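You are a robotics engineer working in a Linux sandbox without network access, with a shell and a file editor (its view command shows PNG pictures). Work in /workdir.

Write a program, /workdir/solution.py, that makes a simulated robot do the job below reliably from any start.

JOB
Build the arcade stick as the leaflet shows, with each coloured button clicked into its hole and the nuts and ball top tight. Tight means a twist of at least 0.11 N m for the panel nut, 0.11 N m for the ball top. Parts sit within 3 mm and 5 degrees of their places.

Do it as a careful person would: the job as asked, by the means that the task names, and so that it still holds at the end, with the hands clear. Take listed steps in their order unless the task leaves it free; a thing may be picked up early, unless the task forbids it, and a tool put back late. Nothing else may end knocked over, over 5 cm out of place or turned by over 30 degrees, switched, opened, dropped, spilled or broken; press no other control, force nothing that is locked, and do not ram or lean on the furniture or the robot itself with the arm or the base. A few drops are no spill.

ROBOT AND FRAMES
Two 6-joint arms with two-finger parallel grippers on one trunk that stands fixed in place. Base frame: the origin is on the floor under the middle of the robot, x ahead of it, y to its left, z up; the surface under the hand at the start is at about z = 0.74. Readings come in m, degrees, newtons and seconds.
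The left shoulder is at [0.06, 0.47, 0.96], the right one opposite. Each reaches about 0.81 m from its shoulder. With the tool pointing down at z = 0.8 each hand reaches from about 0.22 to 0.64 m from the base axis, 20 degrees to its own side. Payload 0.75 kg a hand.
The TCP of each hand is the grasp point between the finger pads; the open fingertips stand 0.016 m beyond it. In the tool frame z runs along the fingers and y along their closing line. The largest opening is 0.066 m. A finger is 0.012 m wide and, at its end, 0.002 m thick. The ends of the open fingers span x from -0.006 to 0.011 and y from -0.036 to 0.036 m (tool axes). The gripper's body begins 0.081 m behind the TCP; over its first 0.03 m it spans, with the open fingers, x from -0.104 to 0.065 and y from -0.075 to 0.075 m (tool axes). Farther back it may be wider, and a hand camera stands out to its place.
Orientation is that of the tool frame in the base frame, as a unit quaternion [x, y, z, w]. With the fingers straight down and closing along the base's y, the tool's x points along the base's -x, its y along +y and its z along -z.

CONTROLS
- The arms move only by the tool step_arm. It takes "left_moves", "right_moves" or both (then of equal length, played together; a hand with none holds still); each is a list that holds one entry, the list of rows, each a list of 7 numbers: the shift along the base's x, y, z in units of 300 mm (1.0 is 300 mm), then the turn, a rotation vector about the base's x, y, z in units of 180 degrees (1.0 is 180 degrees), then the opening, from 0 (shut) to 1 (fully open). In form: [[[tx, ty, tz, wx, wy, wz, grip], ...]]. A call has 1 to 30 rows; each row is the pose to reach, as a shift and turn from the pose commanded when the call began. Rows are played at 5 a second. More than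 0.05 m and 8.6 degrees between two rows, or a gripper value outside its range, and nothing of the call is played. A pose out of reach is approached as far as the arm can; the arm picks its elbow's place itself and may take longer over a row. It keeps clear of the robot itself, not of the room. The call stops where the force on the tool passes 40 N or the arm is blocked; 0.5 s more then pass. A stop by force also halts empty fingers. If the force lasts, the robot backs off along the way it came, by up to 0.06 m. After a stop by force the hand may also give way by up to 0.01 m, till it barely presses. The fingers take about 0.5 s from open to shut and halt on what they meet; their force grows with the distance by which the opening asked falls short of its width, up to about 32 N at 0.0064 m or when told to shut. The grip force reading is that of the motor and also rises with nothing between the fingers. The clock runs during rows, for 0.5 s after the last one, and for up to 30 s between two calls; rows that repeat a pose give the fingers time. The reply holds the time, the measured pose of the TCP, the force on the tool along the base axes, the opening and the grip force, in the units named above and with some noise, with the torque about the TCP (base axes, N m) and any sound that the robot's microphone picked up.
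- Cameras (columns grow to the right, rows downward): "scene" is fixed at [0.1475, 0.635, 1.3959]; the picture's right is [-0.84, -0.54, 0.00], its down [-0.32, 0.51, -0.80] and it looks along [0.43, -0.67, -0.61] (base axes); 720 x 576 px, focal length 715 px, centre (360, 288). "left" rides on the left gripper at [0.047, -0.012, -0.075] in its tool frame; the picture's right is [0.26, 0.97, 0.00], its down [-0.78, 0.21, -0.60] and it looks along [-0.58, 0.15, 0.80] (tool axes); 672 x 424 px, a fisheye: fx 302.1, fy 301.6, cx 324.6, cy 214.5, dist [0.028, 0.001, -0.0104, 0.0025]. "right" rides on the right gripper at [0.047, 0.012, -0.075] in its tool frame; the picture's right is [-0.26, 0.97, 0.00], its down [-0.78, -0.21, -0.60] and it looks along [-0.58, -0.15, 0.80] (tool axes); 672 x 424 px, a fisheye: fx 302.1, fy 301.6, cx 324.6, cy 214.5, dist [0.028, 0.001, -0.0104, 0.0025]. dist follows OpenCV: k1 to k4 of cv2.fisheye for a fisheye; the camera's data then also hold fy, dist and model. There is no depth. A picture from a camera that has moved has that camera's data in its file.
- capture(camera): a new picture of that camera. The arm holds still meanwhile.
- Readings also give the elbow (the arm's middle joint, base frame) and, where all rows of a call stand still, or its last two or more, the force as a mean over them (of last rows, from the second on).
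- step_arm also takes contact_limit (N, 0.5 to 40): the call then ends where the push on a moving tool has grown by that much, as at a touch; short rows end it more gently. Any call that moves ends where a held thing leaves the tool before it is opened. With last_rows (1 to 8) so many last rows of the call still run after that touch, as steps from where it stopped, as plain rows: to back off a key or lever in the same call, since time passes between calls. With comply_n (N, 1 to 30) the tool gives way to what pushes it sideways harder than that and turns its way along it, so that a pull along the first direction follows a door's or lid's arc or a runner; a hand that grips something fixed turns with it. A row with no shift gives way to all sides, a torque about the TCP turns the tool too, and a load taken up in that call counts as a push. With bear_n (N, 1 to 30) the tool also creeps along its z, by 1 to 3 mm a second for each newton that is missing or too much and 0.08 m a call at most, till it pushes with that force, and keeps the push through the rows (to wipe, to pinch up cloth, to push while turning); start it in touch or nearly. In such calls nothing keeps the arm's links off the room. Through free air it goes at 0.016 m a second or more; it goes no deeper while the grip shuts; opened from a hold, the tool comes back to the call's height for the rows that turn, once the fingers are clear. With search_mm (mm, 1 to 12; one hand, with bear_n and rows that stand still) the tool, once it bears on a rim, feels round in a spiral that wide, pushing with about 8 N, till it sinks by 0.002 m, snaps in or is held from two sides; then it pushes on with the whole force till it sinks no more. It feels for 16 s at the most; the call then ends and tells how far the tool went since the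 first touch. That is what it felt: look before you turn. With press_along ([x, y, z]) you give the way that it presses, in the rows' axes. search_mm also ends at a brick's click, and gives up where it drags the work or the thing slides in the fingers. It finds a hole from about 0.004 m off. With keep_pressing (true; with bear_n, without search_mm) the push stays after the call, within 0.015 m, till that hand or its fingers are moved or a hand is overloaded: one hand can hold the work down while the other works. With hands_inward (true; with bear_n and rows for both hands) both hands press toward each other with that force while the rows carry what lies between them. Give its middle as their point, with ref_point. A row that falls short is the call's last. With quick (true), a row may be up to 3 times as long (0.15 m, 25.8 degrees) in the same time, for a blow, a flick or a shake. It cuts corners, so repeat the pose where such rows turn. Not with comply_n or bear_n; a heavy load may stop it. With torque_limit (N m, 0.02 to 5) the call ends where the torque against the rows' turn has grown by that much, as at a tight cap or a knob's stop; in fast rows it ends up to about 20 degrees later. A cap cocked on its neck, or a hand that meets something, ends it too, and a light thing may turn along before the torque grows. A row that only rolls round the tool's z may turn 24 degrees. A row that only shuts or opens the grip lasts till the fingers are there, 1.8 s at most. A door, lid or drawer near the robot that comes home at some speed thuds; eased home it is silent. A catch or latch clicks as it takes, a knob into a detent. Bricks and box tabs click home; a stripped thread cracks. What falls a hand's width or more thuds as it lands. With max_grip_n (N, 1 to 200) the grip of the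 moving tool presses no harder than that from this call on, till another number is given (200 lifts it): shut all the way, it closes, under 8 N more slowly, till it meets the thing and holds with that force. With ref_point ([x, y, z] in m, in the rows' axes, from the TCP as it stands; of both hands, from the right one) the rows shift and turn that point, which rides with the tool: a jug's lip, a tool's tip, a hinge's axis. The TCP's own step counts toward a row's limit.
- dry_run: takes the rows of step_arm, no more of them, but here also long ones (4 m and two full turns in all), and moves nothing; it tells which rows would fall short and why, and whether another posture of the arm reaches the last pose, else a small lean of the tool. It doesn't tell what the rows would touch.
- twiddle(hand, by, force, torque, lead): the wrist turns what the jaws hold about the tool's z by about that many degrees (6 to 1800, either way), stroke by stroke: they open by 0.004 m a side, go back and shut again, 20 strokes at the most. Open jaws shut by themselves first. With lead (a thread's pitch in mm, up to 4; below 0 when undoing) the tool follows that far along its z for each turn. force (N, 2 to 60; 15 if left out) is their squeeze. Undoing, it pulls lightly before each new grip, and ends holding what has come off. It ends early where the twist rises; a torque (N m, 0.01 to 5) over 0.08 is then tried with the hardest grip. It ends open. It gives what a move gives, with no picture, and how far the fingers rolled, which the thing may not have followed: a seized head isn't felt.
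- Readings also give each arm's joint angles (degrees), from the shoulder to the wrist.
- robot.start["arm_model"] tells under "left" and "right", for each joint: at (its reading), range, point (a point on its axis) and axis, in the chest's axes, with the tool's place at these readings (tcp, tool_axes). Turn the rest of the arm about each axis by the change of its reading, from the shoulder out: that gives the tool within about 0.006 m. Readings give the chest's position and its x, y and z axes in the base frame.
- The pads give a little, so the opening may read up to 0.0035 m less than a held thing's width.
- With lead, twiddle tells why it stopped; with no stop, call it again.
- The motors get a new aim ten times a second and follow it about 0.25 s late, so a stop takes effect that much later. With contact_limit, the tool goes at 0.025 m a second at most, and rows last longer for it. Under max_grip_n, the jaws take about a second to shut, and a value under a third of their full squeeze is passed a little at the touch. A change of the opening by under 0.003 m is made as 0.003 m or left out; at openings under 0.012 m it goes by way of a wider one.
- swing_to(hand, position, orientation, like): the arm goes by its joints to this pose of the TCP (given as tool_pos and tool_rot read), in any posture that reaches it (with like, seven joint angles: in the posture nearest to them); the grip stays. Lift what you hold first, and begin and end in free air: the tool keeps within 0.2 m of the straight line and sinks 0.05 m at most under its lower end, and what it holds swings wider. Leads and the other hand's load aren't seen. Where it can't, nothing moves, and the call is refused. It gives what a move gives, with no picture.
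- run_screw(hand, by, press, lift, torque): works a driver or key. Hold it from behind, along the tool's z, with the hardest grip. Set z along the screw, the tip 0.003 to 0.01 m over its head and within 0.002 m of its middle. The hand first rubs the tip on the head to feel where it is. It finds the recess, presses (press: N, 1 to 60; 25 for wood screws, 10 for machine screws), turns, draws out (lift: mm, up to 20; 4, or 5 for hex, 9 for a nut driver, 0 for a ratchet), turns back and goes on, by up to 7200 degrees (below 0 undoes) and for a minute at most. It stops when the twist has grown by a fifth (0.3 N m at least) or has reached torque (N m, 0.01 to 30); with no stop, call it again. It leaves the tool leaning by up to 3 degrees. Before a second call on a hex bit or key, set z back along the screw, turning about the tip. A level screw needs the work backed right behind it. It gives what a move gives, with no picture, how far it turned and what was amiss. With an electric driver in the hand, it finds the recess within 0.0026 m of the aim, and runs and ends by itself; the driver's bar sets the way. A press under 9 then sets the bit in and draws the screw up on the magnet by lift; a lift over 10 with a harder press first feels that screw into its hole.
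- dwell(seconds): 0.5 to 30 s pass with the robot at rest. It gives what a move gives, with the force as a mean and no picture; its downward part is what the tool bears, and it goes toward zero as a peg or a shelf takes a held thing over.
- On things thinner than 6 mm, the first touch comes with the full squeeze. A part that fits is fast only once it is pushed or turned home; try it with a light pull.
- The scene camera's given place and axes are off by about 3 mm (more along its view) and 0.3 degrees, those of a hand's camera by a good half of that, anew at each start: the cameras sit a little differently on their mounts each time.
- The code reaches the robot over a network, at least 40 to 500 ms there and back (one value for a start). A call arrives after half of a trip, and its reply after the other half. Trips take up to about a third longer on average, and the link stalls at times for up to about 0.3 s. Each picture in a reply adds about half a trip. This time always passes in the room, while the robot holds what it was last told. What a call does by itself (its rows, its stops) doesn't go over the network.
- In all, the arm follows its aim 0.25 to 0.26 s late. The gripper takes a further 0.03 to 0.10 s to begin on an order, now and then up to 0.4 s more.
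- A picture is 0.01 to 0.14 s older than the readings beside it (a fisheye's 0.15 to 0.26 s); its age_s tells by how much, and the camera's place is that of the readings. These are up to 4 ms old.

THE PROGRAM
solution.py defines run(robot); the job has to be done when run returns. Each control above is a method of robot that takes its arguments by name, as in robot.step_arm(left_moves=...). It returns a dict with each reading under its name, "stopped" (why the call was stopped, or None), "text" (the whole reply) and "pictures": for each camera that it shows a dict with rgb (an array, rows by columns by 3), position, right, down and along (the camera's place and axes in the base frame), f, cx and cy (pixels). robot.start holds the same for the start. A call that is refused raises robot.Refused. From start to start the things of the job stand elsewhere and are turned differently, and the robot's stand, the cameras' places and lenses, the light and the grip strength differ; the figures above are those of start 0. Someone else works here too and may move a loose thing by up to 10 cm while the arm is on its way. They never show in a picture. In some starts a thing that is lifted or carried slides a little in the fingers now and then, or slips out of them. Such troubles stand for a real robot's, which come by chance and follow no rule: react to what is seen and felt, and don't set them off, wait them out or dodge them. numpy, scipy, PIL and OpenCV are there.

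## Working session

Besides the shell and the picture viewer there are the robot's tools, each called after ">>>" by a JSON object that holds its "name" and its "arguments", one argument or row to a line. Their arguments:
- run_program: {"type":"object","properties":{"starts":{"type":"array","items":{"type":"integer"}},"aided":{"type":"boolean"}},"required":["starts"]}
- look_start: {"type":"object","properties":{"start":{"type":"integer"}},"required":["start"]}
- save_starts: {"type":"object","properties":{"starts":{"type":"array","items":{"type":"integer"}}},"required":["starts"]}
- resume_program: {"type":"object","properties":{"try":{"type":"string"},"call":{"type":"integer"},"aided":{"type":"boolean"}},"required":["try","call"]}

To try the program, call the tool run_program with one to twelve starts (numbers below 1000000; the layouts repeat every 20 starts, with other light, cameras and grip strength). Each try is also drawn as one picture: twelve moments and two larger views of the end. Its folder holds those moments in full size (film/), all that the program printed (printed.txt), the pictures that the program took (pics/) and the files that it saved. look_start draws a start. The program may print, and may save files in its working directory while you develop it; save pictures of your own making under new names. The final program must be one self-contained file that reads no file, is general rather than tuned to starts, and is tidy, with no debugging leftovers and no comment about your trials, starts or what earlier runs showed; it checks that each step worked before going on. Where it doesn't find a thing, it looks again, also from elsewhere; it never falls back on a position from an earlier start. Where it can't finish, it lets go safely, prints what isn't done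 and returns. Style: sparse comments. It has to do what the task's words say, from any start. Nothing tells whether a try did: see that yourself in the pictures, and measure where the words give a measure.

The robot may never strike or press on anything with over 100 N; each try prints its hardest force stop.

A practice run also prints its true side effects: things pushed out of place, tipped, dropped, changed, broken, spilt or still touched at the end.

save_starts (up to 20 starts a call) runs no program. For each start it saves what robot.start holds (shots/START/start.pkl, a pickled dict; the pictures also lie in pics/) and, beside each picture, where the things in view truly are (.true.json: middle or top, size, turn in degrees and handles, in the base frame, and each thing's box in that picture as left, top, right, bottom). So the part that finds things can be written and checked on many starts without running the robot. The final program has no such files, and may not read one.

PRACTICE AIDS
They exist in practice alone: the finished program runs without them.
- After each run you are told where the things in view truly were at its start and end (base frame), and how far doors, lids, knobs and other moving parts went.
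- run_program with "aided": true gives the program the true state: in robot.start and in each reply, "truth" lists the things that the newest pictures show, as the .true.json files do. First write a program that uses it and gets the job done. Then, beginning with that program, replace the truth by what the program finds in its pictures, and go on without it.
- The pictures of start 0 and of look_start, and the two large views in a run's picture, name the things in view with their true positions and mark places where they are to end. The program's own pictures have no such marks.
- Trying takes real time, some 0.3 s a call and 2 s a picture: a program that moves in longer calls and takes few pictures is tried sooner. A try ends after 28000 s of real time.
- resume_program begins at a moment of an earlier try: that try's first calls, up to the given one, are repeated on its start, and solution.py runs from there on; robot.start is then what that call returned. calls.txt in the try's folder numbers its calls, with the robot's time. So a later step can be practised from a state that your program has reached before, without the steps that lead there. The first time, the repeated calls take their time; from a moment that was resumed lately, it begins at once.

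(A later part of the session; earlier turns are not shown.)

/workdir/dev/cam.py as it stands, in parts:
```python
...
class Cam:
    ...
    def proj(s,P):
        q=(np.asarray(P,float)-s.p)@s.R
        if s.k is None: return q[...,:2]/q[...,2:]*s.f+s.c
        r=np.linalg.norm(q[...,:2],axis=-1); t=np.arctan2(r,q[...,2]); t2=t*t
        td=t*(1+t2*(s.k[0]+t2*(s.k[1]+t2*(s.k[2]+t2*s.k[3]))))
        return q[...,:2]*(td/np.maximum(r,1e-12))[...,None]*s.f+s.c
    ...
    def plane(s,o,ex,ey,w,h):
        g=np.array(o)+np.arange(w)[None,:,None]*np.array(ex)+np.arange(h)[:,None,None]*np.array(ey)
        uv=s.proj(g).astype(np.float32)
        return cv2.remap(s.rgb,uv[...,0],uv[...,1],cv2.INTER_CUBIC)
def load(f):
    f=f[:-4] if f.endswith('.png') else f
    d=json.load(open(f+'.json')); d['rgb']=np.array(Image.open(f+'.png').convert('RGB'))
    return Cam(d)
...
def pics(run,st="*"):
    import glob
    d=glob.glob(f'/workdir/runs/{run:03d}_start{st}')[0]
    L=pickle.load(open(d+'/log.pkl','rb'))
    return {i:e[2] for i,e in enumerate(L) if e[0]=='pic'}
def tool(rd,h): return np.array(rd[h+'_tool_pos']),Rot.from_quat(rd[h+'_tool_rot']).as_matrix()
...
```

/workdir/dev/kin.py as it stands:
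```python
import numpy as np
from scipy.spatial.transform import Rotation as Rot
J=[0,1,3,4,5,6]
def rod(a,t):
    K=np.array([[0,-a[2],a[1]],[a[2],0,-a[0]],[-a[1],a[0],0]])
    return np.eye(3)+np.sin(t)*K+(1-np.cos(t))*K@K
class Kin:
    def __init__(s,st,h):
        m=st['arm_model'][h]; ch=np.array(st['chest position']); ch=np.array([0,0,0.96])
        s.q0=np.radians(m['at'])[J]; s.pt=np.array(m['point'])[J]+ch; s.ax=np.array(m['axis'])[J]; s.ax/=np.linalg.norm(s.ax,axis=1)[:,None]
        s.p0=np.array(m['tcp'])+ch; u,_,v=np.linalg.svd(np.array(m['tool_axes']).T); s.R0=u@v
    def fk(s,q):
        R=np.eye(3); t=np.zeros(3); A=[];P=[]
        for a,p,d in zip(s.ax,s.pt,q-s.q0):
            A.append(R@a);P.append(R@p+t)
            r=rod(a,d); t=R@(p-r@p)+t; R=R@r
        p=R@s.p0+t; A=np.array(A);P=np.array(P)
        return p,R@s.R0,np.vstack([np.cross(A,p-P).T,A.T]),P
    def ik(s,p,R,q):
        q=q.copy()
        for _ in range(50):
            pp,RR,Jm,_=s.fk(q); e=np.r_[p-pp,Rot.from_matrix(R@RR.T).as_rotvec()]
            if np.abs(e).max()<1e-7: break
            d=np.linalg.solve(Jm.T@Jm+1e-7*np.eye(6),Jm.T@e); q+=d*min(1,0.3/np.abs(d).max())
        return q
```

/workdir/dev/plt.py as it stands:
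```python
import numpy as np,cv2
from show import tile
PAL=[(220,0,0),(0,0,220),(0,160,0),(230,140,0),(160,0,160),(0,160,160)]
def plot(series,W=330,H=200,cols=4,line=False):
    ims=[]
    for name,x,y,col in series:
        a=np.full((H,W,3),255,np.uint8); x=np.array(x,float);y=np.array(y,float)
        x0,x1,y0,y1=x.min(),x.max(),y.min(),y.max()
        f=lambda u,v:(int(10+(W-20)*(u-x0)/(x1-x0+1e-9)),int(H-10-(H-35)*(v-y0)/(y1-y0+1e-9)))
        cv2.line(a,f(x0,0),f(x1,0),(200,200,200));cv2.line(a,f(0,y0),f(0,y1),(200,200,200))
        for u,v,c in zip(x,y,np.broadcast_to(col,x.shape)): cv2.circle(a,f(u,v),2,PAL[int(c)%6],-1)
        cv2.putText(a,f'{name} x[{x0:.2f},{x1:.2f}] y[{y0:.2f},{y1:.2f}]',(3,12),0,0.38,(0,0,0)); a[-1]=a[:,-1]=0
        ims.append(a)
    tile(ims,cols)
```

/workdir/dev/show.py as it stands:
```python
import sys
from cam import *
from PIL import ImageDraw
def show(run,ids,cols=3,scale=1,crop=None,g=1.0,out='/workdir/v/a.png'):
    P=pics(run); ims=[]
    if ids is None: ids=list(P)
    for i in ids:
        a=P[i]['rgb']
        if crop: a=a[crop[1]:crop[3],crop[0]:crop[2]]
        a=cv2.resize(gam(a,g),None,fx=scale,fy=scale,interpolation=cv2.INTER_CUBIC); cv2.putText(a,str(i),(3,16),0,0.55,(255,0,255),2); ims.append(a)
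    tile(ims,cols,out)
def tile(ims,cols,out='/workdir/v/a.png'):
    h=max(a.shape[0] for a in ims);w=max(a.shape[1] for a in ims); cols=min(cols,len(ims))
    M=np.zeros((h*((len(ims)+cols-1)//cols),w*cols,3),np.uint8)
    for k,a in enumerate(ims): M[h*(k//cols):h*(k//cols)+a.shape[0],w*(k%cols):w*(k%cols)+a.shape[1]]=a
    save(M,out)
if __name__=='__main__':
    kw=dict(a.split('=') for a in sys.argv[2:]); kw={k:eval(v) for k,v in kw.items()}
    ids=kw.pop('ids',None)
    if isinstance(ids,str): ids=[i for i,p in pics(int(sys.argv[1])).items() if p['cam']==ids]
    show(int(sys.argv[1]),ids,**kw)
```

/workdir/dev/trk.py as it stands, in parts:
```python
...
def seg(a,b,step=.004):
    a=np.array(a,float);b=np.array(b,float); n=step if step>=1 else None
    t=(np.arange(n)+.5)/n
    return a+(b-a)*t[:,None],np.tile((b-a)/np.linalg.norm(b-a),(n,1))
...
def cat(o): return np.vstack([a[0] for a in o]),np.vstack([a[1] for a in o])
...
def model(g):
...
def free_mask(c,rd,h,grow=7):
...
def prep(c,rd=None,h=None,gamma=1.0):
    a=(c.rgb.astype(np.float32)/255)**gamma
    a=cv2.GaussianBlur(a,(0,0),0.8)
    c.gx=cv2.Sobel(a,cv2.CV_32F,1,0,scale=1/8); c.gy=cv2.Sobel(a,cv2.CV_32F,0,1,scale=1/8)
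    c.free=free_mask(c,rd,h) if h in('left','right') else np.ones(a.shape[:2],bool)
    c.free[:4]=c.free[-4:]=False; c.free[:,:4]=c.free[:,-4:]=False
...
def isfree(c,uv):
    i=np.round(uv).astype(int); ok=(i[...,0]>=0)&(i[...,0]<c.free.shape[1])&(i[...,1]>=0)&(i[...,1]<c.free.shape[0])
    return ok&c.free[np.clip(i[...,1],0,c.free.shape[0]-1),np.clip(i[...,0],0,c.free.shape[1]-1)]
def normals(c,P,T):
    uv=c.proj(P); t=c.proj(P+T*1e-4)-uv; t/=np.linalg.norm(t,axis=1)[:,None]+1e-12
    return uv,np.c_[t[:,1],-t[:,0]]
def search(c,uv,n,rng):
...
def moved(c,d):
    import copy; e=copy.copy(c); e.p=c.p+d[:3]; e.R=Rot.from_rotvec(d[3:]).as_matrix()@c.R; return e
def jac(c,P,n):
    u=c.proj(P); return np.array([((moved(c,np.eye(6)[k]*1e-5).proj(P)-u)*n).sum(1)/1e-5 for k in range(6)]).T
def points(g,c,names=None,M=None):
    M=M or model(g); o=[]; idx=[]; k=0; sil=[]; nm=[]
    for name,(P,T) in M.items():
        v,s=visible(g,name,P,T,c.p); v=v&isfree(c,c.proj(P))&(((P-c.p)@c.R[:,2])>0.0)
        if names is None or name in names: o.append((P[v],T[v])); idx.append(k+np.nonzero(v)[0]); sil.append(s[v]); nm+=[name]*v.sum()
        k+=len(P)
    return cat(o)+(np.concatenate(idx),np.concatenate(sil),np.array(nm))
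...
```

```bash
cd /workdir/dev; python3 - <<'E'
import pickle,numpy as np
from plt import *
np.set_printoptions(precision=2,suppress=True,linewidth=200)
o=pickle.load(open('../runs/008_start2/out.pkl','rb'))
pq=0
for t,c,d,q,p,F in o:
    if t!='stair': print(t,round(c,1),'e',d-q,'dq',q-pq,np.round(p*1e3,1))
    pq=q
S=[e for e in o if e[0]=='stair']
plot([(f'j{j}',[e[2][j] for e in S],[e[3][j] for e in S],[0]*15+[1]*30+[2]*30) for j in range(6)],cols=3,W=400,H=300)
E
```

```text
pre 6.2 e [-0.03 -2.16 -0.99  0.09 -0.11 -0.47] dq [-0.57 -1.74 -1.01 -0.84 -0.64 -0.28] [560.1 -52.7 958.1]
creep1 7.4 e [ 0.12 -0.42 -0.16  0.25  0.11  0.05] dq [0.84 2.75 1.67 1.09 1.03 0.73] [544.2 -50.  913.3]
creep1 8.6 e [ 0.11 -0.55 -0.29  0.34  0.11 -0.15] dq [ 0.01  0.13  0.13 -0.09 -0.    0.2 ] [543.8 -50.5 910.9]
creep1 9.9 e [ 0.1  -0.55 -0.37  0.34  0.19 -0.16] dq [ 0.01  0.    0.08 -0.   -0.08  0.01] [543.7 -50.5 910.5]
creep1 10.9 e [ 0.08 -0.54 -0.44  0.36  0.26 -0.19] dq [ 0.02 -0.01  0.07 -0.01 -0.06  0.03] [543.5 -50.4 910.2]
creep1 12.0 e [ 0.11 -0.69 -0.16  0.2  -0.1   0.03] dq [-0.03  0.14 -0.28  0.16  0.35 -0.21] [543.4 -50.4 909.9]
creep1 13.2 e [ 0.12 -0.69 -0.22  0.19 -0.04  0.04] dq [-0.01 -0.    0.06  0.01 -0.06 -0.01] [543.4 -50.5 909.6]
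creep1 14.3 e [ 0.12 -0.68 -0.29  0.2   0.03  0.03] dq [ 0.01 -0.    0.07 -0.   -0.06  0.01] [543.3 -50.5 909.3]
creep1 15.4 e [ 0.12 -0.74 -0.18  0.14 -0.12  0.06] dq [-0.01  0.06 -0.11  0.06  0.15 -0.03] [543.2 -50.5 909.1]
creep1 16.6 e [ 0.12 -0.73 -0.24  0.14 -0.08  0.05] dq [ 0.01 -0.01  0.06 -0.   -0.05  0.01] [543.1 -50.5 908.9]
creep1 17.8 e [ 0.11 -0.72 -0.29  0.15 -0.03  0.05] dq [ 0.01 -0.01  0.06 -0.   -0.05  0.01] [543.  -50.5 908.7]
pre 19.1 e [ 0.31 -0.43 -0.58 -0.24  0.44  0.36] dq [ 0.    0.61  0.78  0.64 -0.22 -0.06] [539.5 -51.3 897. ]
creep-1 20.4 e [-0.08 -2.35 -0.91  0.04  0.08 -0.02] dq [-0.61 -2.58 -2.17 -1.53 -0.9  -0.87] [556.4 -51.1 942.7]
creep-1 21.5 e [-0.06 -2.27 -0.84 -0.02  0.1  -0.08] dq [-0.03 -0.07 -0.06  0.07 -0.02  0.06] [556.7 -51.  944. ]
creep-1 22.5 e [-0.04 -2.28 -0.74 -0.04  0.   -0.05] dq [-0.02  0.01 -0.11  0.02  0.1  -0.03] [556.9 -51.1 944.5]
creep-1 23.6 e [-0.07 -2.23 -0.78  0.03  0.09 -0.11] dq [ 0.03 -0.05  0.04 -0.07 -0.09  0.06] [556.9 -50.9 945. ]
creep-1 24.7 e [-0.09 -2.15 -0.85  0.1   0.19 -0.16] dq [ 0.02 -0.07  0.07 -0.07 -0.1   0.05] [556.9 -50.8 945.5]
creep-1 25.8 e [-0.07 -2.16 -0.73  0.08  0.07 -0.13] dq [-0.02  0.   -0.12  0.02  0.12 -0.03] [557.1 -50.9 946.1]
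creep-1 26.9 e [-0.04 -2.06 -0.87 -0.04  0.29 -0.01] dq [-0.03 -0.1   0.15  0.12 -0.22 -0.12] [557.2 -50.8 946.6]
creep-1 28.1 e [-0.04 -2.04 -0.79 -0.04  0.19 -0.01] dq [ 0.   -0.02 -0.08  0.    0.1  -0.  ] [557.2 -50.8 947.2]
creep-1 29.2 e [-0.04 -2.06 -0.67 -0.04  0.1  -0.01] dq [ 0.    0.02 -0.12 -0.    0.1   0.  ] [557.3 -50.7 947.6]
creep-1 30.3 e [-0.03 -2.13 -0.49 -0.05 -0.01  0.01] dq [-0.01  0.07 -0.18  0.01  0.11 -0.02] [557.6 -50.6 947.9]
rc 31.8 e [-0.27 -1.48 -0.14  0.01 -0.22 -0.24] dq [1.04 2.95 1.64 0.93 1.2  1.25] [539.5 -47.5 901. ]
rc1 32.9 e [-0.26 -1.47 -0.17  0.01 -0.2  -0.23] dq [-0.01 -0.02  0.03  0.01 -0.01 -0.01] [539.5 -47.6 901. ]
rc1 34.0 e [-0.25 -1.45 -0.2   0.   -0.19 -0.22] dq [-0.01 -0.02  0.03  0.01 -0.01 -0.01] [539.5 -47.7 901. ]
rc1 35.1 e [-0.24 -1.43 -0.22 -0.   -0.19 -0.21] dq [-0.01 -0.02  0.02  0.    0.   -0.01] [539.5 -47.8 901.1]
rc1 36.2 e [-0.24 -1.43 -0.22 -0.   -0.19 -0.21] dq [0. 0. 0. 0. 0. 0.] [539.5 -47.8 901.1]
rc1 37.3 e [-0.23 -1.43 -0.21 -0.01 -0.19 -0.19] dq [-0.01  0.   -0.    0.01  0.   -0.02] [539.6 -47.9 901.1]
rc 38.8 e [ 0.   -1.56 -0.2   0.14 -0.05 -0.07] dq [-1.03 -3.47 -2.02 -1.15 -1.14 -1.12] [558.9 -50.6 956.5]
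rc-1 39.9 e [-0.01 -1.54 -0.26  0.15 -0.   -0.08] dq [ 0.01 -0.01  0.06 -0.01 -0.05  0.01] [558.8 -50.6 956.3]
rc-1 41.0 e [-0.01 -1.52 -0.31  0.15  0.03 -0.09] dq [ 0.01 -0.02  0.05 -0.01 -0.03  0.01] [558.7 -50.6 956.2]
rc-1 42.1 e [ 0.02 -1.48 -0.41 -0.01  0.12  0.01] dq [-0.03 -0.05  0.1   0.16 -0.09 -0.1 ] [558.6 -50.6 956.2]
rc-1 43.2 e [ 0.02 -1.47 -0.39 -0.01  0.1   0.01] dq [ 0.   -0.   -0.01  0.    0.02 -0.  ] [558.6 -50.6 956.3]
rc-1 44.4 e [ 0.01 -1.45 -0.43 -0.    0.12  0.  ] dq [ 0.01 -0.02  0.04 -0.01 -0.02  0.01] [558.5 -50.6 956.3]
pulse 1 0.8 129.9 e [-0.03 -1.25 -0.55  0.12 -0.33 -0.02] dq [ 0.03  0.05  0.05 -0.12  0.33  0.02] [538.  -52.6 898.7]
pulse 1 1.0 131.2 e [ 0.01 -1.18 -0.63  0.11 -0.28 -0.04] dq [-0.01 -0.02  0.13 -0.11  0.28  0.04] [537.2 -53.8 897.6]
pulse 1 1.2 132.6 e [ 0.06 -1.03 -0.64 -0.05 -0.19  0.18] dq [-0.02  0.01  0.24  0.1   0.24 -0.13] [535.8 -54.9 895.5]
pulse 1 1.5 133.9 e [ 0.07 -0.84 -0.6  -0.16 -0.21  0.03] dq [0.03 0.09 0.35 0.28 0.33 0.09] [533.1 -55.8 891.7]
pulse 1 2.0 135.2 e [-0.02 -0.86 -0.55  0.2   0.04  0.09] dq [0.22 0.56 0.55 0.05 0.21 0.16] [528.6 -56.4 881.6]
pulse 1 -0.8 136.6 e [ 0.02 -1.24 -0.47  0.04 -0.26 -0.04] dq [-0.02  0.04 -0.03 -0.04  0.26  0.04] [528.2 -57.1 881. ]
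pulse 1 -1.0 137.9 e [-0.01 -1.17 -0.42  0.01  0.02  0.14] dq [ 0.01 -0.03 -0.08 -0.01 -0.02 -0.14] [528.5 -56.8 881.8]
pulse 1 -1.2 139.2 e [-0.01 -1.37 -0.57 -0.07 -0.08 -0.01] dq [-0.03 -0.01 -0.03  0.02  0.03 -0.04] [528.7 -57.  882. ]
pulse 1 -1.5 140.5 e [-0.07 -1.63 -0.5   0.22 -0.01 -0.36] dq [-0.03 -0.02 -0.25 -0.35 -0.12  0.23] [530.7 -57.  884. ]
pulse 1 -2.0 141.8 e [-0.04 -1.73 -0.68  0.18 -0.1  -0.2 ] dq [-0.16 -0.37 -0.32 -0.43 -0.15 -0.05] [534.4 -57.7 890.4]
pulse 2 0.8 143.3 e [-0.08 -1.2  -0.91  0.22 -0.16 -0.11] dq [ 0.08 -0.    0.41 -0.22  0.16  0.11] [532.5 -59.  887.5]
pulse 2 1.0 144.9 e [-0.03 -1.17 -0.64 -0.03 -0.26  0.1 ] dq [ 0.03 -0.03  0.14  0.03  0.26 -0.1 ] [531.2 -59.6 886.6]
pulse 2 1.2 146.4 e [-0.02 -1.03 -0.98 -0.01  0.16  0.09] dq [ 0.06  0.01  0.58  0.06 -0.11 -0.04] [529.  -60.5 882.8]
pulse 2 1.5 147.8 e [-0.06 -1.07 -0.64  0.13 -0.03 -0.12] dq [ 0.16  0.32  0.39 -0.01  0.15  0.24] [525.9 -61.  876.6]
pulse 2 2.0 149.4 e [-0.15 -1.38 -0.34  0.05 -0.35  0.08] dq [0.35 1.08 0.34 0.2  0.6  0.17] [519.1 -61.2 862. ]
pulse 2 -0.8 150.9 e [ 0.06 -1.18 -0.23 -0.06 -0.02  0.13] dq [-0.06 -0.02 -0.27  0.06  0.02 -0.13] [520.3 -60.7 863.9]
pulse 2 -1.0 152.5 e [-0.04 -1.23 -0.2   0.02 -0.27 -0.05] dq [ 0.04  0.03 -0.3  -0.02  0.27  0.05] [520.4 -60.1 865.1]
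pulse 2 -1.2 154.1 e [-0.07 -1.34 -0.11  0.26 -0.19 -0.07] dq [ 0.03 -0.04 -0.49 -0.31  0.14  0.02] [522.2 -59.3 868.5]
pulse 2 -1.5 155.6 e [-0.11 -1.31 -0.55  0.26 -0.16 -0.27] dq [ 0.01 -0.34 -0.2  -0.38  0.04  0.14] [523.8 -59.1 873.4]
pulse 2 -2.0 157.3 e [ 0.03 -1.45 -0.42  0.11 -0.02  0.06] dq [-0.23 -0.65 -0.58 -0.36 -0.23 -0.31] [529.3 -58.9 884.5]
pulse 4 0.8 159.2 e [-0.12 -1.14 -0.93 -0.18 -0.17 -0.09] dq [ 0.12 -0.06  0.43  0.18  0.17  0.09] [526.3 -59.1 882.1]
pulse 4 1.0 161.4 e [-0.14 -1.49 -0.23  0.   -0.72 -0.07] dq [ 0.14  0.29 -0.27 -0.    0.72  0.07] [524.2 -59.  879.7]
pulse 4 1.2 163.4 e [-0.15 -1.59 -0.34 -0.15 -0.35  0.02] dq [ 0.19  0.57 -0.06  0.2   0.4   0.03] [521.1 -58.3 873.4]
pulse 4 1.5 165.4 e [-0.06 -1.43 -0.22  0.07 -0.45  0.02] dq [ 0.16  0.68 -0.03  0.06  0.58  0.1 ] [517.8 -58.8 865.6]
pulse 4 2.0 167.2 e [-0.08 -1.37 -0.59  0.09 -0.25  0.02] dq [0.28 1.07 0.59 0.16 0.5  0.23] [510.8 -60.5 849.9]
pulse 4 -0.8 169.3 e [-0.01 -1.2  -0.21  0.2  -0.12  0.06] dq [ 0.01 -0.   -0.29 -0.2   0.12 -0.06] [511.9 -60.2 851.6]
pulse 4 -1.0 171.2 e [ 0.03 -1.25  0.14  0.14 -0.27 -0.02] dq [-0.03  0.05 -0.64 -0.14  0.27  0.02] [513.9 -59.4 854.7]
pulse 4 -1.2 173.1 e [-0.06 -1.32  0.09  0.05 -0.22  0.04] dq [ 0.02 -0.06 -0.69 -0.1   0.17 -0.09] [516.  -57.6 859.4]
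pulse 4 -1.5 175.1 e [-0.03 -1.54 -0.19  0.21  0.07  0.  ] dq [-0.07 -0.11 -0.56 -0.33 -0.19 -0.13] [519.7 -56.6 864.4]
pulse 4 -2.0 177.0 e [ 0.05 -1.25 -0.11  0.2  -0.41 -0.15] dq [-0.25 -0.85 -0.89 -0.45  0.16 -0.1 ] [525.9 -56.4 879.1]
dith 180.5 e [ 0.04 -1.57 -0.64 -0.05  0.22 -0.05] dq [-1.41 -3.59  0.77  1.68 -6.92 -0.79] [549.5 -50.  924.5]
dith 184.0 e [ 0.04 -1.01 -0.75 -0.08  0.02  0.21] dq [ 0.09 -0.17 -0.01 -0.54  0.78 -0.23] [548.1 -51.7 925.1]
dith 187.5 e [ 0.03 -0.89 -0.63  0.05 -0.36  0.23] dq [-0.05 -0.66 -0.42 -0.59  0.74  0.26] [549.3 -53.5 934.1]
dith 191.0 e [ 0.08 -1.27 -0.46 -0.03 -0.23  0.39] dq [ 0.68 -0.44  0.16  0.83 -1.03 -0.7 ] [544.8 -44.3 939.8]
dith 194.6 e [-0.02 -1.39 -0.16  0.17 -0.13 -0.02] dq [-0.97  1.08  0.2   0.29 -0.58  0.49] [551.8 -51.7 927.3]
dith 198.1 e [-0.02 -1.51 -0.3   0.22 -0.17  0.14] dq [-0.06 -0.34 -0.62 -0.14  1.15 -0.11] [551.8 -53.1 933.4]
```

View /workdir/v/a.png

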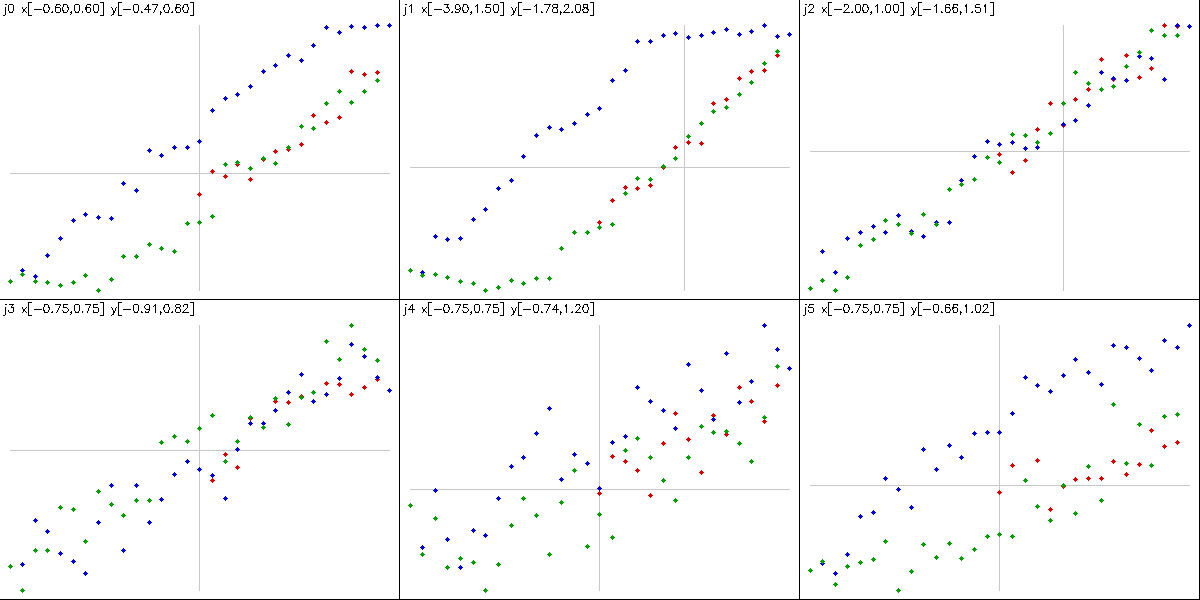

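```bash
cd /workdir/dev; cat > zoom.py <<'E'
from trk import *
ORG={7:[.45,-.01,0],2:[.5,-.01,0],13:[.55,-.01,0]}
D=pickle.load(open('/workdir/dev/D6.pkl','rb')); _P={}
def allcams():
    o=[]
    for (st,h),v in D.items():
        if st not in _P: _P[st]=pics(6,st)
        for d in v:
            p=_P[st][d['i']]; c=Cam(p); c.p=d['p']-ORG[st]; c.R=d['R']; c.st=st;c.i=d['i'];c.h=h;c.rd=p['reading']; o.append(c)
    return o
def view(c,X,half,px=320,g=.6):
    X=np.array(X,float); d=X-c.p; d/=np.linalg.norm(d); ex=np.cross(d,[0,0,1]); ex/=np.linalg.norm(ex); ey=np.cross(d,ex); s=2*half/px
    return gam(c.plane(X-ex*half-ey*half,ex*s,ey*s,px,px),g)
def near(cams,X,half,n,maxel=90,minel=0,st=None):
    X=np.array(X,float); o=[]
    for c in sorted(cams,key=lambda c:np.linalg.norm(c.p-X)):
        if st is not None and c.st!=st: continue
        d=c.p-X; el=np.degrees(np.arcsin(d[2]/np.linalg.norm(d)))
        if not minel<=el<=maxel or (X-c.p)@c.R[:,2]<0: continue
        if not hasattr(c,'free'): c.free=free_mask(c,c.rd,c.h,0); c.free[:2]=False
        if isfree(c,c.proj(X+half*.5*np.array([[0,0,0],[1,1,0],[-1,1,0],[1,-1,0],[-1,-1,0]]))).all(): o.append(c)
        if len(o)==n: break
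    return o
E
python3 - <<'E'
import sys; sys.path.insert(0,'/workdir/dev')
from zoom import *
C=allcams(); ims=[]
for X,hf in(([-.064,-.104,.80],.024),([-.064,.104,.80],.024),([-.052,-.075,.765],.02),([-.15,.09,.765],.055)):
    ims+=[view(c,X,hf) for c in near(C,X,hf,2,50)+near(C,X,hf,2,90,55)]
tile(ims,4)
E
```

```text
(no output)
```

View /workdir/v/a.png

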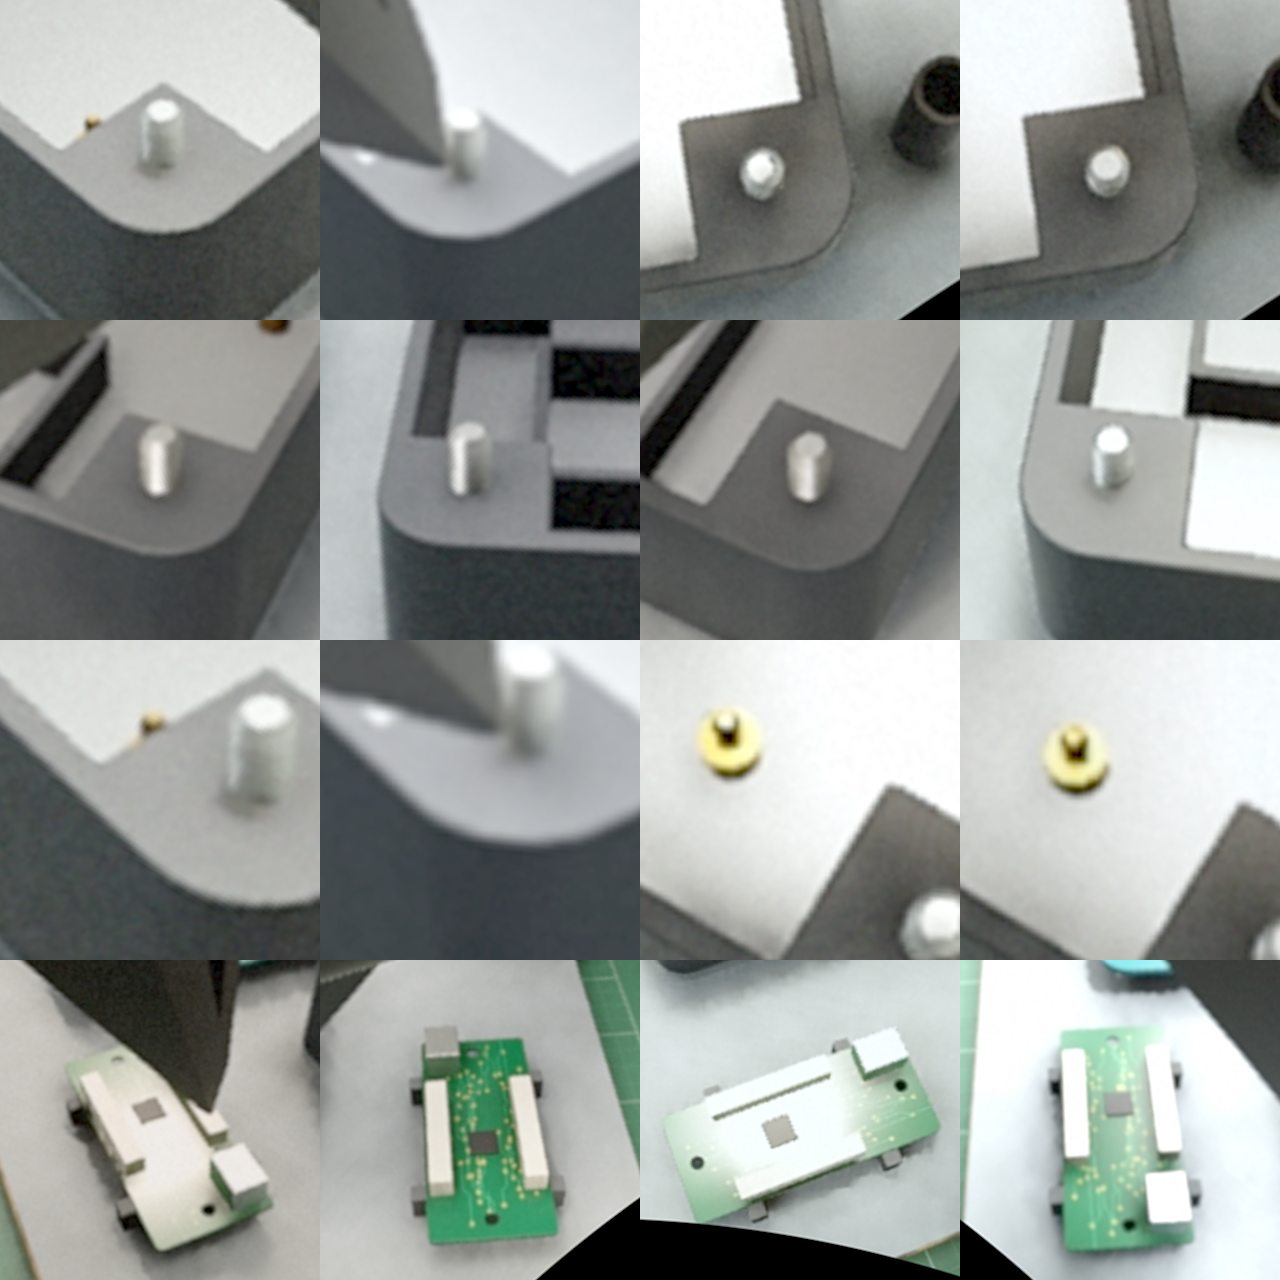

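```bash
cd /workdir/dev; cat > t11.py <<'E'
from ba import *
from kin import *
import copy,sys
np.set_printoptions(precision=2,suppress=True,linewidth=200)
D=pickle.load(open('D6.pkl','rb')); g=pickle.load(open('g3_1.0.pkl','rb'))
opt=sys.argv[1]
ORG={7:[.45,-.01,0],2:[.5,-.01,0],13:[.55,-.01,0]}
def feats(d):
    p,R,Jm,P=d['K'].fk(d['q']); A=Jm[3:].T
    c=d['cp']; Jc=np.vstack([np.cross(A,c-P).T,A.T]); W=p-0.2*R[:,2]; E=P[2]
    cols=[];pr=[];nm=[]
    def add(col,s,n): cols.append(col);pr.append(s);nm.append(n)
    def rot(a,o): return np.r_[np.cross(a,c-o),a]
    def lev(j,x): return -np.cross(A[j],x-P[j])[2]
    for k in range(6): add(Jc[:,k],.04,'o')
    for k in range(3): add(np.r_[R[:,k],0,0,0],.002,'mt')
    for k in range(3): add(np.r_[0,0,0,R[:,k]],.005,'mr')
    for k in range(3): add(np.eye(6)[k],.003,'b')
    if 'base' in opt:
        for k in range(2): add(rot(np.eye(3)[k],P[1]),.01,'base')
    if 'flex' in opt:
        for j,x in((1,W),(2,p),(3,p),(4,p)): add(Jc[:,j]*lev(j,x),.05,'flex')
    if 'gl' in opt:
        for j in(3,4,5): add(Jc[:,j]*np.tanh(lev(j,p-0.1*R[:,2]+0.01*R[:,0])/.01),.01,'gl')
    if 'lash' in opt:
        for j in range(6): add(Jc[:,j]*np.clip(d['mv'][j],-1,1),.01,'lash')
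    if 'sc' in opt:
        for k in range(6): add(Jc[:,k]*(d['q'][k]-[.5,.5,1.4,0,1,0][k]),.01,'sc')
    return np.array(cols).T,np.array(pr),np.array(nm)
import t7
items=[]
for gi,((st,h),v) in enumerate(t7.D.items()):
    P=pics(6,st)
    for d in v:
        p=P[d['i']]; c=Cam(p); prep(c,p['reading'],h); c.p=d['p']-ORG[st]; c.R=d['R']; c.rgb=None
        c.gx=c.gx.astype(np.float16); c.gy=c.gy.astype(np.float16)
        # nonlinear base: joint offsets handled linearly around a first estimate
        items.append(dict(c=c,gi=gi,d=d,org=np.array(ORG[st])))
def intr(c,d):
    e=copy.copy(c); e.f=c.f+d[:2]; e.c=c.c+d[2:4]; return e
keys=[k for k in G if k not in('ct','sx','sy','thr','dv','u3','u0')]; nk=len(keys)
F0,pr,nm_=feats(items[0]['d']); NA=len(pr); NG=NA+4; X=np.zeros((6,NG))
Lp=np.diag(1/np.array([.0007]*3+[.002]*3)**2)
def pred(it):
    d=it['d']; x=X[it['gi']]; K=d['K']; p0,R0=K.fk(d['q'])[:2]; p1,R1=K.fk(d['q']+x[:6])[:2]
    cp=p1+R1@R0.T@(d['cp']-p0); cR=R1@R0.T@d['cR']; F=feats({**d,'q':d['q']+x[:6],'cp':cp})[0]
    y=F[:,6:]@x[6:NA]
    return cp+y[:3]-it['org'],Rot.from_rotvec(y[3:]).as_matrix()@cR,F
for rng in (3,3,2,2,2,1.5,1.5):
    M=model(g); allP=np.vstack([v[0] for v in M.values()])
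    dP=np.array([(np.vstack([v[0] for v in model({**g,k:g[k]+1e-5}).values()])-allP)/1e-5 for k in keys])
    pv=np.r_[[1/.01**2]*nk,np.tile(np.r_[1/pr**2,[1/2.**2]*4],6)]; S=np.diag(pv); b=-pv*np.r_[np.zeros(nk),X.ravel()]; back=[]; t=np.zeros(2); res=[]
    for it in items:
        c=it['c'];gi=it['gi']; e=copy.copy(c); e.gx=c.gx.astype(np.float32); e.gy=c.gy.astype(np.float32)
        P,T,idx,sil,nm=points(g,c,M=M); uv,n=normals(c,P,T); off,w=search(e,uv,n,rng); w=w*np.where(sil,1,.4)/(1+(off/(0.4*rng))**2)**2
        t+=[(w*off**2).sum(),w.sum()]; w=w/.6**2
        Jc=jac(c,P,n); K=np.zeros((len(P),len(S))); K[:,:nk]=np.einsum('kij,ij->ik',dP[:,idx],-Jc[:,:3]); o=nk+gi*NG
        for k in range(4): K[:,o+NA+k]=((intr(c,np.eye(4)[k]*.01).proj(P)-uv)*n).sum(1)/.01
        cp,cR,F=pred(it); r=np.r_[c.p-cp,Rot.from_matrix(c.R@cR.T).as_rotvec()]; res.append(r)
        L=Lp/(1+(r@Lp@r/30 if rng<3 else 3)); Fb=np.zeros((6,len(S))); Fb[:,o:o+NA]=F
        A=(Jc.T*w)@Jc+L; B=(Jc.T*w)@K-L@Fb; a=(Jc.T*w)@off-L@r; Ai=np.linalg.inv(A)
        S+=(K.T*w)@K+Fb.T@L@Fb-B.T@Ai@B; b+=(K.T*w)@off+Fb.T@L@r-B.T@Ai@a; back.append((Ai,B,a))
    dk=np.linalg.solve(S,b); g={**g,**{k:g[k]+d for k,d in zip(keys,dk)}}; dx=dk[nk:].reshape(6,NG); X+=dx
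    for it,(Ai,B,a) in zip(items,back): it['c']=intr(moved(it['c'],Ai@(a-B@dk)),dx[it['gi'],NA:])
print(opt,'rms',round(np.sqrt(t[0]/t[1]),3),'w',int(t[1])); res=np.array(res); gi=np.array([it['gi'] for it in items])
for k,key in enumerate(D):
    r=res[gi==k]; x=X[k]
    print(key,1.48*np.median(np.abs(r[:,:3]),0)*1e3,np.degrees(1.48*np.median(np.abs(r[:,3:]),0)),'intr',x[NA:],*([f"{n} {x[:NA][nm_==n]*(1e3 if n in('mt','b','len') else 57.3)}" for n in dict.fromkeys(nm_)] if 'v' in opt else []))
if 'v' in opt: print(' '.join(f'{k}={g[k]*1e3:.2f}' for k in keys)); pickle.dump(g,open('g4.pkl','wb'))
pickle.dump([(list(D)[it['gi']],it['d']['i'],it['c'].p,it['c'].R,it['c'].f,it['c'].c) for it in items],open('poses6b.pkl','wb'))
E
python3 t11.py none; python3 t11.py "base flex gl lash sc v"
```

```text
none rms 0.281 w 33505
(7, 'left') [0.65 0.74 0.64] [0.13 0.09 0.08] intr [-0.06 -0.57  1.1   0.59]
(7, 'right') [0.88 1.24 0.77] [0.14 0.12 0.13] intr [ 0.51  0.48 -0.32  0.73]
(2, 'left') [0.6  0.59 0.73] [0.1  0.12 0.14] intr [-0.05  0.29 -0.19 -0.79]
(2, 'right') [0.74 0.67 0.55] [0.17 0.14 0.13] intr [ 0.33  0.41 -0.12  0.33]
(13, 'left') [0.37 0.58 0.39] [0.08 0.08 0.06] intr [ 0.27 -0.27  0.33  0.94]
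(13, 'right') [1.52 1.13 0.66] [0.12 0.16 0.16] intr [-0.01 -0.01  0.14 -0.72]
base flex gl lash sc v rms 0.28 w 33589
(7, 'left') [0.48 0.6  0.47] [0.08 0.07 0.07] intr [-0.37 -1.02  0.78 -0.19] o [ 0.25 -0.03  0.24 -0.55  0.23  1.04] mt [-0.86  0.2  -0.5 ] mr [-0.03 -0.02 -0.01] b [ 1.51 -0.63  0.77] base [0.3  0.66] flex [-1.17 -0.96  0.15 -0.28] gl [-0.05 -0.01 -0.02] lash [-0.    0.01  0.01  0.    0.04  0.  ] sc [-0.08  0.   -0.3  -0.02 -0.25  0.03]
(7, 'right') [0.94 0.85 0.83] [0.1  0.11 0.13] intr [ 0.65  0.74 -0.45  0.91] o [-0.24 -0.37 -1.    1.3  -2.83 -0.47] mt [ 1.83  1.82 -0.61] mr [ 0.01  0.14 -0.03] b [-8.97 -3.11 -2.7 ] base [0.13 0.08] flex [ 0.78  1.78  0.43 -3.92] gl [ 0.1   0.23 -0.34] lash [ 0.03 -0.06  0.01  0.02 -0.    0.01] sc [ 0.1   0.72  0.61 -0.21  0.09  0.  ]
(2, 'left') [0.63 0.51 0.41] [0.07 0.08 0.13] intr [-0.78 -0.57 -0.26 -1.49] o [ 1.7  -0.48  1.1  -5.09 -2.28  1.23] mt [2.37 0.49 0.84] mr [ 0.1   0.03 -0.04] b [-3.27 -5.57  1.21] base [0.99 0.47] flex [-1.69  0.42 -0.8  -1.45] gl [-0.06 -0.11  0.35] lash [ 0.01 -0.02 -0.02  0.07 -0.03  0.08] sc [ 0.07  0.1  -0.45  0.08 -0.35  0.04]
(2, 'right') [1.09 0.94 0.65] [0.14 0.12 0.1 ] intr [ 0.    0.06 -0.31 -0.08] o [ 0.29 -1.45 -0.68 -0.66  1.46 -2.02] mt [ 2.39  0.01 -4.83] mr [-0.14  0.06 -0.02] b [ 3.41 -0.14  0.01] base [-1.01  1.52] flex [-0.1   0.78  0.51 -2.07] gl [ 0.2  -0.11 -0.4 ] lash [ 0.04 -0.02  0.01  0.1   0.01  0.05] sc [-0.27  0.19  0.19 -0.17  0.03  0.  ]
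(13, 'left') [0.46 0.58 0.39] [0.08 0.07 0.05] intr [-0.01 -0.63  0.25  0.55] o [ 0.18 -0.61 -0.25 -1.11 -0.05 -0.74] mt [-0.78  1.69  0.03] mr [-0.07  0.08 -0.01] b [-2.49 -2.25  0.05] base [0.54 0.42] flex [0.02 0.49 0.   2.3 ] gl [-0.06 -0.15  0.1 ] lash [ 0.02 -0.02  0.02 -0.01  0.02  0.  ] sc [-0.24  0.17  0.1  -0.02  0.24  0.04]
(13, 'right') [1.38 0.86 0.59] [0.1  0.19 0.15] intr [-0.44 -0.5  -0.01 -1.41] o [ 1.05  0.93 -1.45 -3.49  1.88  2.81] mt [ 0.89  0.44 -4.46] mr [-0.01  0.05  0.04] b [ 1.91 -0.24  1.94] base [-0.37  0.12] flex [ 0.52  0.44 -0.21 -3.59] gl [0.05 0.08 0.18] lash [0.02 0.   0.01 0.07 0.04 0.05] sc [-0.   -0.09  0.45 -0.11  0.16 -0.01]
cx=79.06 cy=119.41 cr=13.65 wall=3.55 bx=53.13 by=93.31 fl=755.46 px=2.74 py=69.94 po=24.73 pi=23.58 pt=769.30 mx0=-204.28 mx1=93.93 my0=-330.22 my1=329.07 tx0=-62.74 tx1=85.28 ty0=-313.66 ty1=-160.80 tz=752.99 pcx=-35.07 pcy=238.27 pr=13.43 pz=766.62 hr=14.89 jr=10.74 sr=3.40 ju=-69.91 jv=2.05 u1=20.15 u2=56.10 v0=20.01 v1=31.98 v2=31.93 v3=25.92
```

```bash
cd /workdir/dev; python3 - <<'E'
from zoom import *
ims=[]
for h in('left','right'):
  P=[p for p in pics(6,13).values() if p['cam']==h]
  for w in(.066,.040,.020):
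    Q=[p for p in P if abs(p['reading'][h+'_gripper_width']-w)<.002]
    A=np.array([p['rgb'] for p in Q]); m=np.percentile(A,75,axis=0)
    print(h,w,len(Q),[p['reading'][h+'_gripper_width'] for p in Q])
    ims.append(cv2.resize(gam(m[100:260,170:490],.55),None,fx=2.1,fy=2.1,interpolation=cv2.INTER_CUBIC))
tile([ims[i] for i in(0,3,1,4,2,5)],2)
E
```

```text
left 0.066 10 [0.066, 0.0658, 0.0658, 0.0658, 0.0658, 0.066, 0.066, 0.066, 0.066, 0.066]
left 0.04 9 [0.0396, 0.0396, 0.0396, 0.0396, 0.0396, 0.04, 0.04, 0.04, 0.04]
left 0.02 12 [0.0198, 0.0198, 0.0198, 0.0198, 0.0198, 0.0198, 0.0198, 0.0198, 0.02, 0.02, 0.02, 0.02]
right 0.066 16 [0.066, 0.066, 0.066, 0.066, 0.066, 0.0656, 0.0656, 0.0656, 0.0656, 0.0656, 0.0656, 0.0656, 0.066, 0.066, 0.066, 0.066]
right 0.04 12 [0.04, 0.04, 0.04, 0.04, 0.04, 0.0396, 0.0396, 0.0396, 0.0396, 0.0396, 0.0396, 0.0396]
right 0.02 7 [0.02, 0.0198, 0.02, 0.0196, 0.0196, 0.0198, 0.0198]
```

View /workdir/v/a.png

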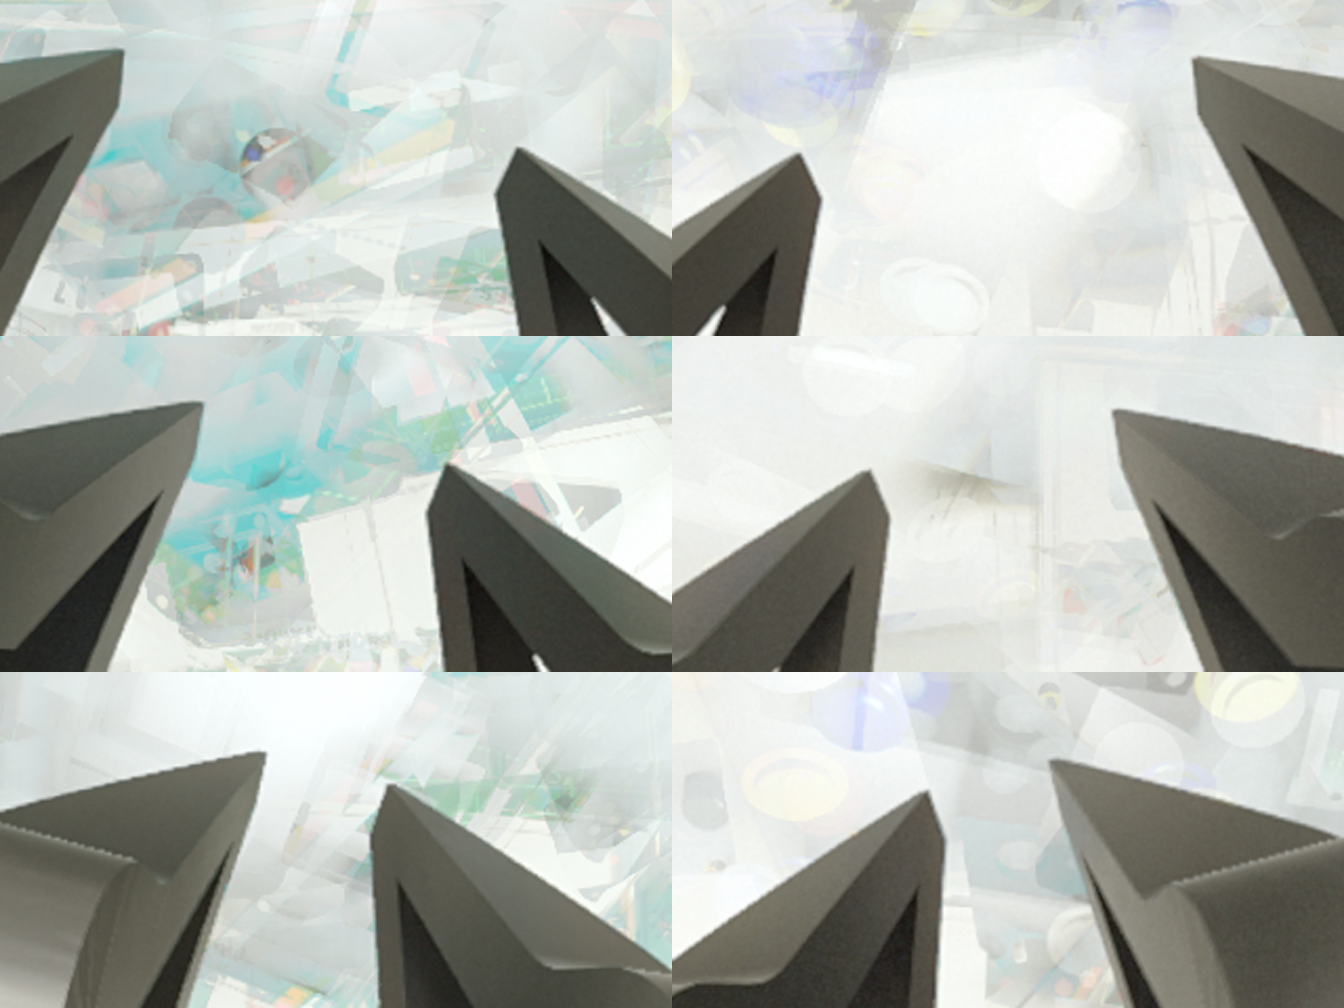

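```bash
cd /workdir/dev; cat > t12.py <<'E'
from trk import *
from scipy.optimize import least_squares
np.set_printoptions(precision=2,suppress=True,linewidth=200)
items=[]
for gi,(st,h) in enumerate([(s,h) for s in(7,2,13) for h in('left','right')]):
  P=[p for p in pics(6,st).values() if p['cam']==h]
  # nominal mount from picture vs reading
  Rm=Rot.from_matrix([tool(p['reading'],h)[1].T@Cam(p).R for p in P]).mean().as_matrix()
  if st==7: print(h,Rm.T.round(4).tolist())
  for w in(.066,.040,.030,.020):
    Q=[p for p in P if abs(p['reading'][h+'_gripper_width']-w)<.002]
    if len(Q)<5: continue
    c=Cam(Q[0]); c.rgb=np.percentile([p['rgb'] for p in Q],75,axis=0); prep(c); c.R=Rm; c.p=np.array([.047,.012*(1 if h=='right' else -1),-.075])
    items.append((c,gi,np.mean([p['reading'][h+'_gripper_width'] for p in Q])))
c=items[[i for i,e in enumerate(items) if e[1]==4][0]][0]
def un(u,v,y):
    d=c.ray(np.array([u/2.1+170,v/2.1+100])); return (c.p+d*(y-c.p[1])/d[1])*1e3
print(un(123,51,-.033),un(119,105,-.033),un(0,330,-.034),un(520,149,.033),un(498,195,.033),un(515,335,.034),un(670,240,.042))
def fmodel(f,w):
    o=[]
    for s in(1,-1):
        S=np.array([1,s,1])*1e-3; W=np.array([0,w*500,0])
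        A=(np.array([f[0],f[1],16])+W)*S; B=(np.array([f[2],f[3],16])+W)*S; Ao=(np.array([f[4],f[5],16])+W)*S
        A2=(np.array([f[6],f[7],-15])+W)*S; B2=(np.array([f[8],f[9],-30])+W)*S
        o+=[seg(A+(B-A)*.15,B+(A-B)*.15,8),seg(Ao+(A2-Ao)*.06,A2,16),seg(B+(B2-B)*.04,B2,20)]
    return cat(o)
f=np.array([5,0,-4,0,5,1.5,17,13,-22,1.]); X=np.zeros((6,6))
for rng in(12,12,8,5,3,2,2):
    H=np.diag(np.r_[[1/3.**2]*10,np.tile([1/.003**2]*3+[1/.003**2]*3,6)]); b=-H@np.r_[np.zeros(10),X.ravel()]; t=np.zeros(2)
    for c0,gi,w in items:
        c=moved(c0,X[gi]); P,T=fmodel(f,w); uv,n=normals(c,P,T); off,ww=search(c,uv,n,rng); ww=ww/(1+(off/(.5*rng))**2)**2
        Jc=jac(c,P,n); K=np.zeros((len(P),46)); K[:,10+6*gi:16+6*gi]=Jc
        for k in range(10): K[:,k]=((c.proj(fmodel(f+np.eye(10)[k]*.01,w)[0])-uv)*n).sum(1)/.01
        H+=(K.T*ww)@K*4; b+=(K.T*ww)@off*4; t+=[(ww*off**2).sum(),ww.sum()]
    d=np.linalg.solve(H,b); f+=d[:10]; X+=d[10:].reshape(6,6); print(rng,np.sqrt(t[0]/t[1]),t[1],len(P)*len(items))
print(f); print(np.c_[X[:,:3]*1e3,np.degrees(X[:,3:])])
ims=[]
for c0,gi,w in items[::4]:
    c=moved(c0,X[gi]); a=cv2.resize(gam(c.rgb,.55),None,fx=1.5,fy=1.5)
    for u in c.proj(fmodel(f,w)[0]): cv2.circle(a,tuple(np.round(((u+.5)*1.5-.5)*16).astype(int)),16,(255,0,255),-1,cv2.LINE_AA,4)
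    ims.append(a[140:520,170:830])
tile(ims,2)
E
python3 t12.py
```

```text
left [[0.2542, 0.9672, 0.0], [-0.7762, 0.204, -0.5966], [-0.577, 0.1516, 0.8025]]
right [[-0.2573, 0.9663, 0.0004], [-0.7752, -0.2062, -0.5971], [-0.5769, -0.1539, 0.8022]]
[ 10.38 -33.    12.13] [  0.66 -33.    13.53] [ -4.71 -34.   -31.34] [ 7.36 33.   18.21] [-2.41 33.   18.28] [-11.59  34.    -7.62] [ 15.79  42.   -15.77]
12 3.217963556910775 999.4809185064366 2024
12 2.2872992607889353 1393.7791681780138 2024
8 1.2354560309545948 1553.3119812210628 2024
5 0.7004855788846878 1637.059124130799 2024
3 0.3808354843547272 1726.819160268515 2024
2 0.21825070941731972 1831.8781420933603 2024
2 0.2127189379541301 1841.8135246240633 2024
[  4.99   0.    -2.79  -0.06   6.86   2.08  13.11  15.54 -19.48   4.61]
[[-1.5  -0.98 -1.22 -0.06 -0.08 -0.03]
 [ 0.85  2.06 -0.71 -0.08  0.19 -0.17]
 [ 1.2  -0.47 -0.65 -0.2  -0.1  -0.11]
 [ 0.93  0.8  -2.56 -0.02  0.06 -0.01]
 [-1.35  0.8  -1.84 -0.14  0.11 -0.3 ]
 [-0.13  0.12 -1.23  0.   -0.16 -0.1 ]]
```

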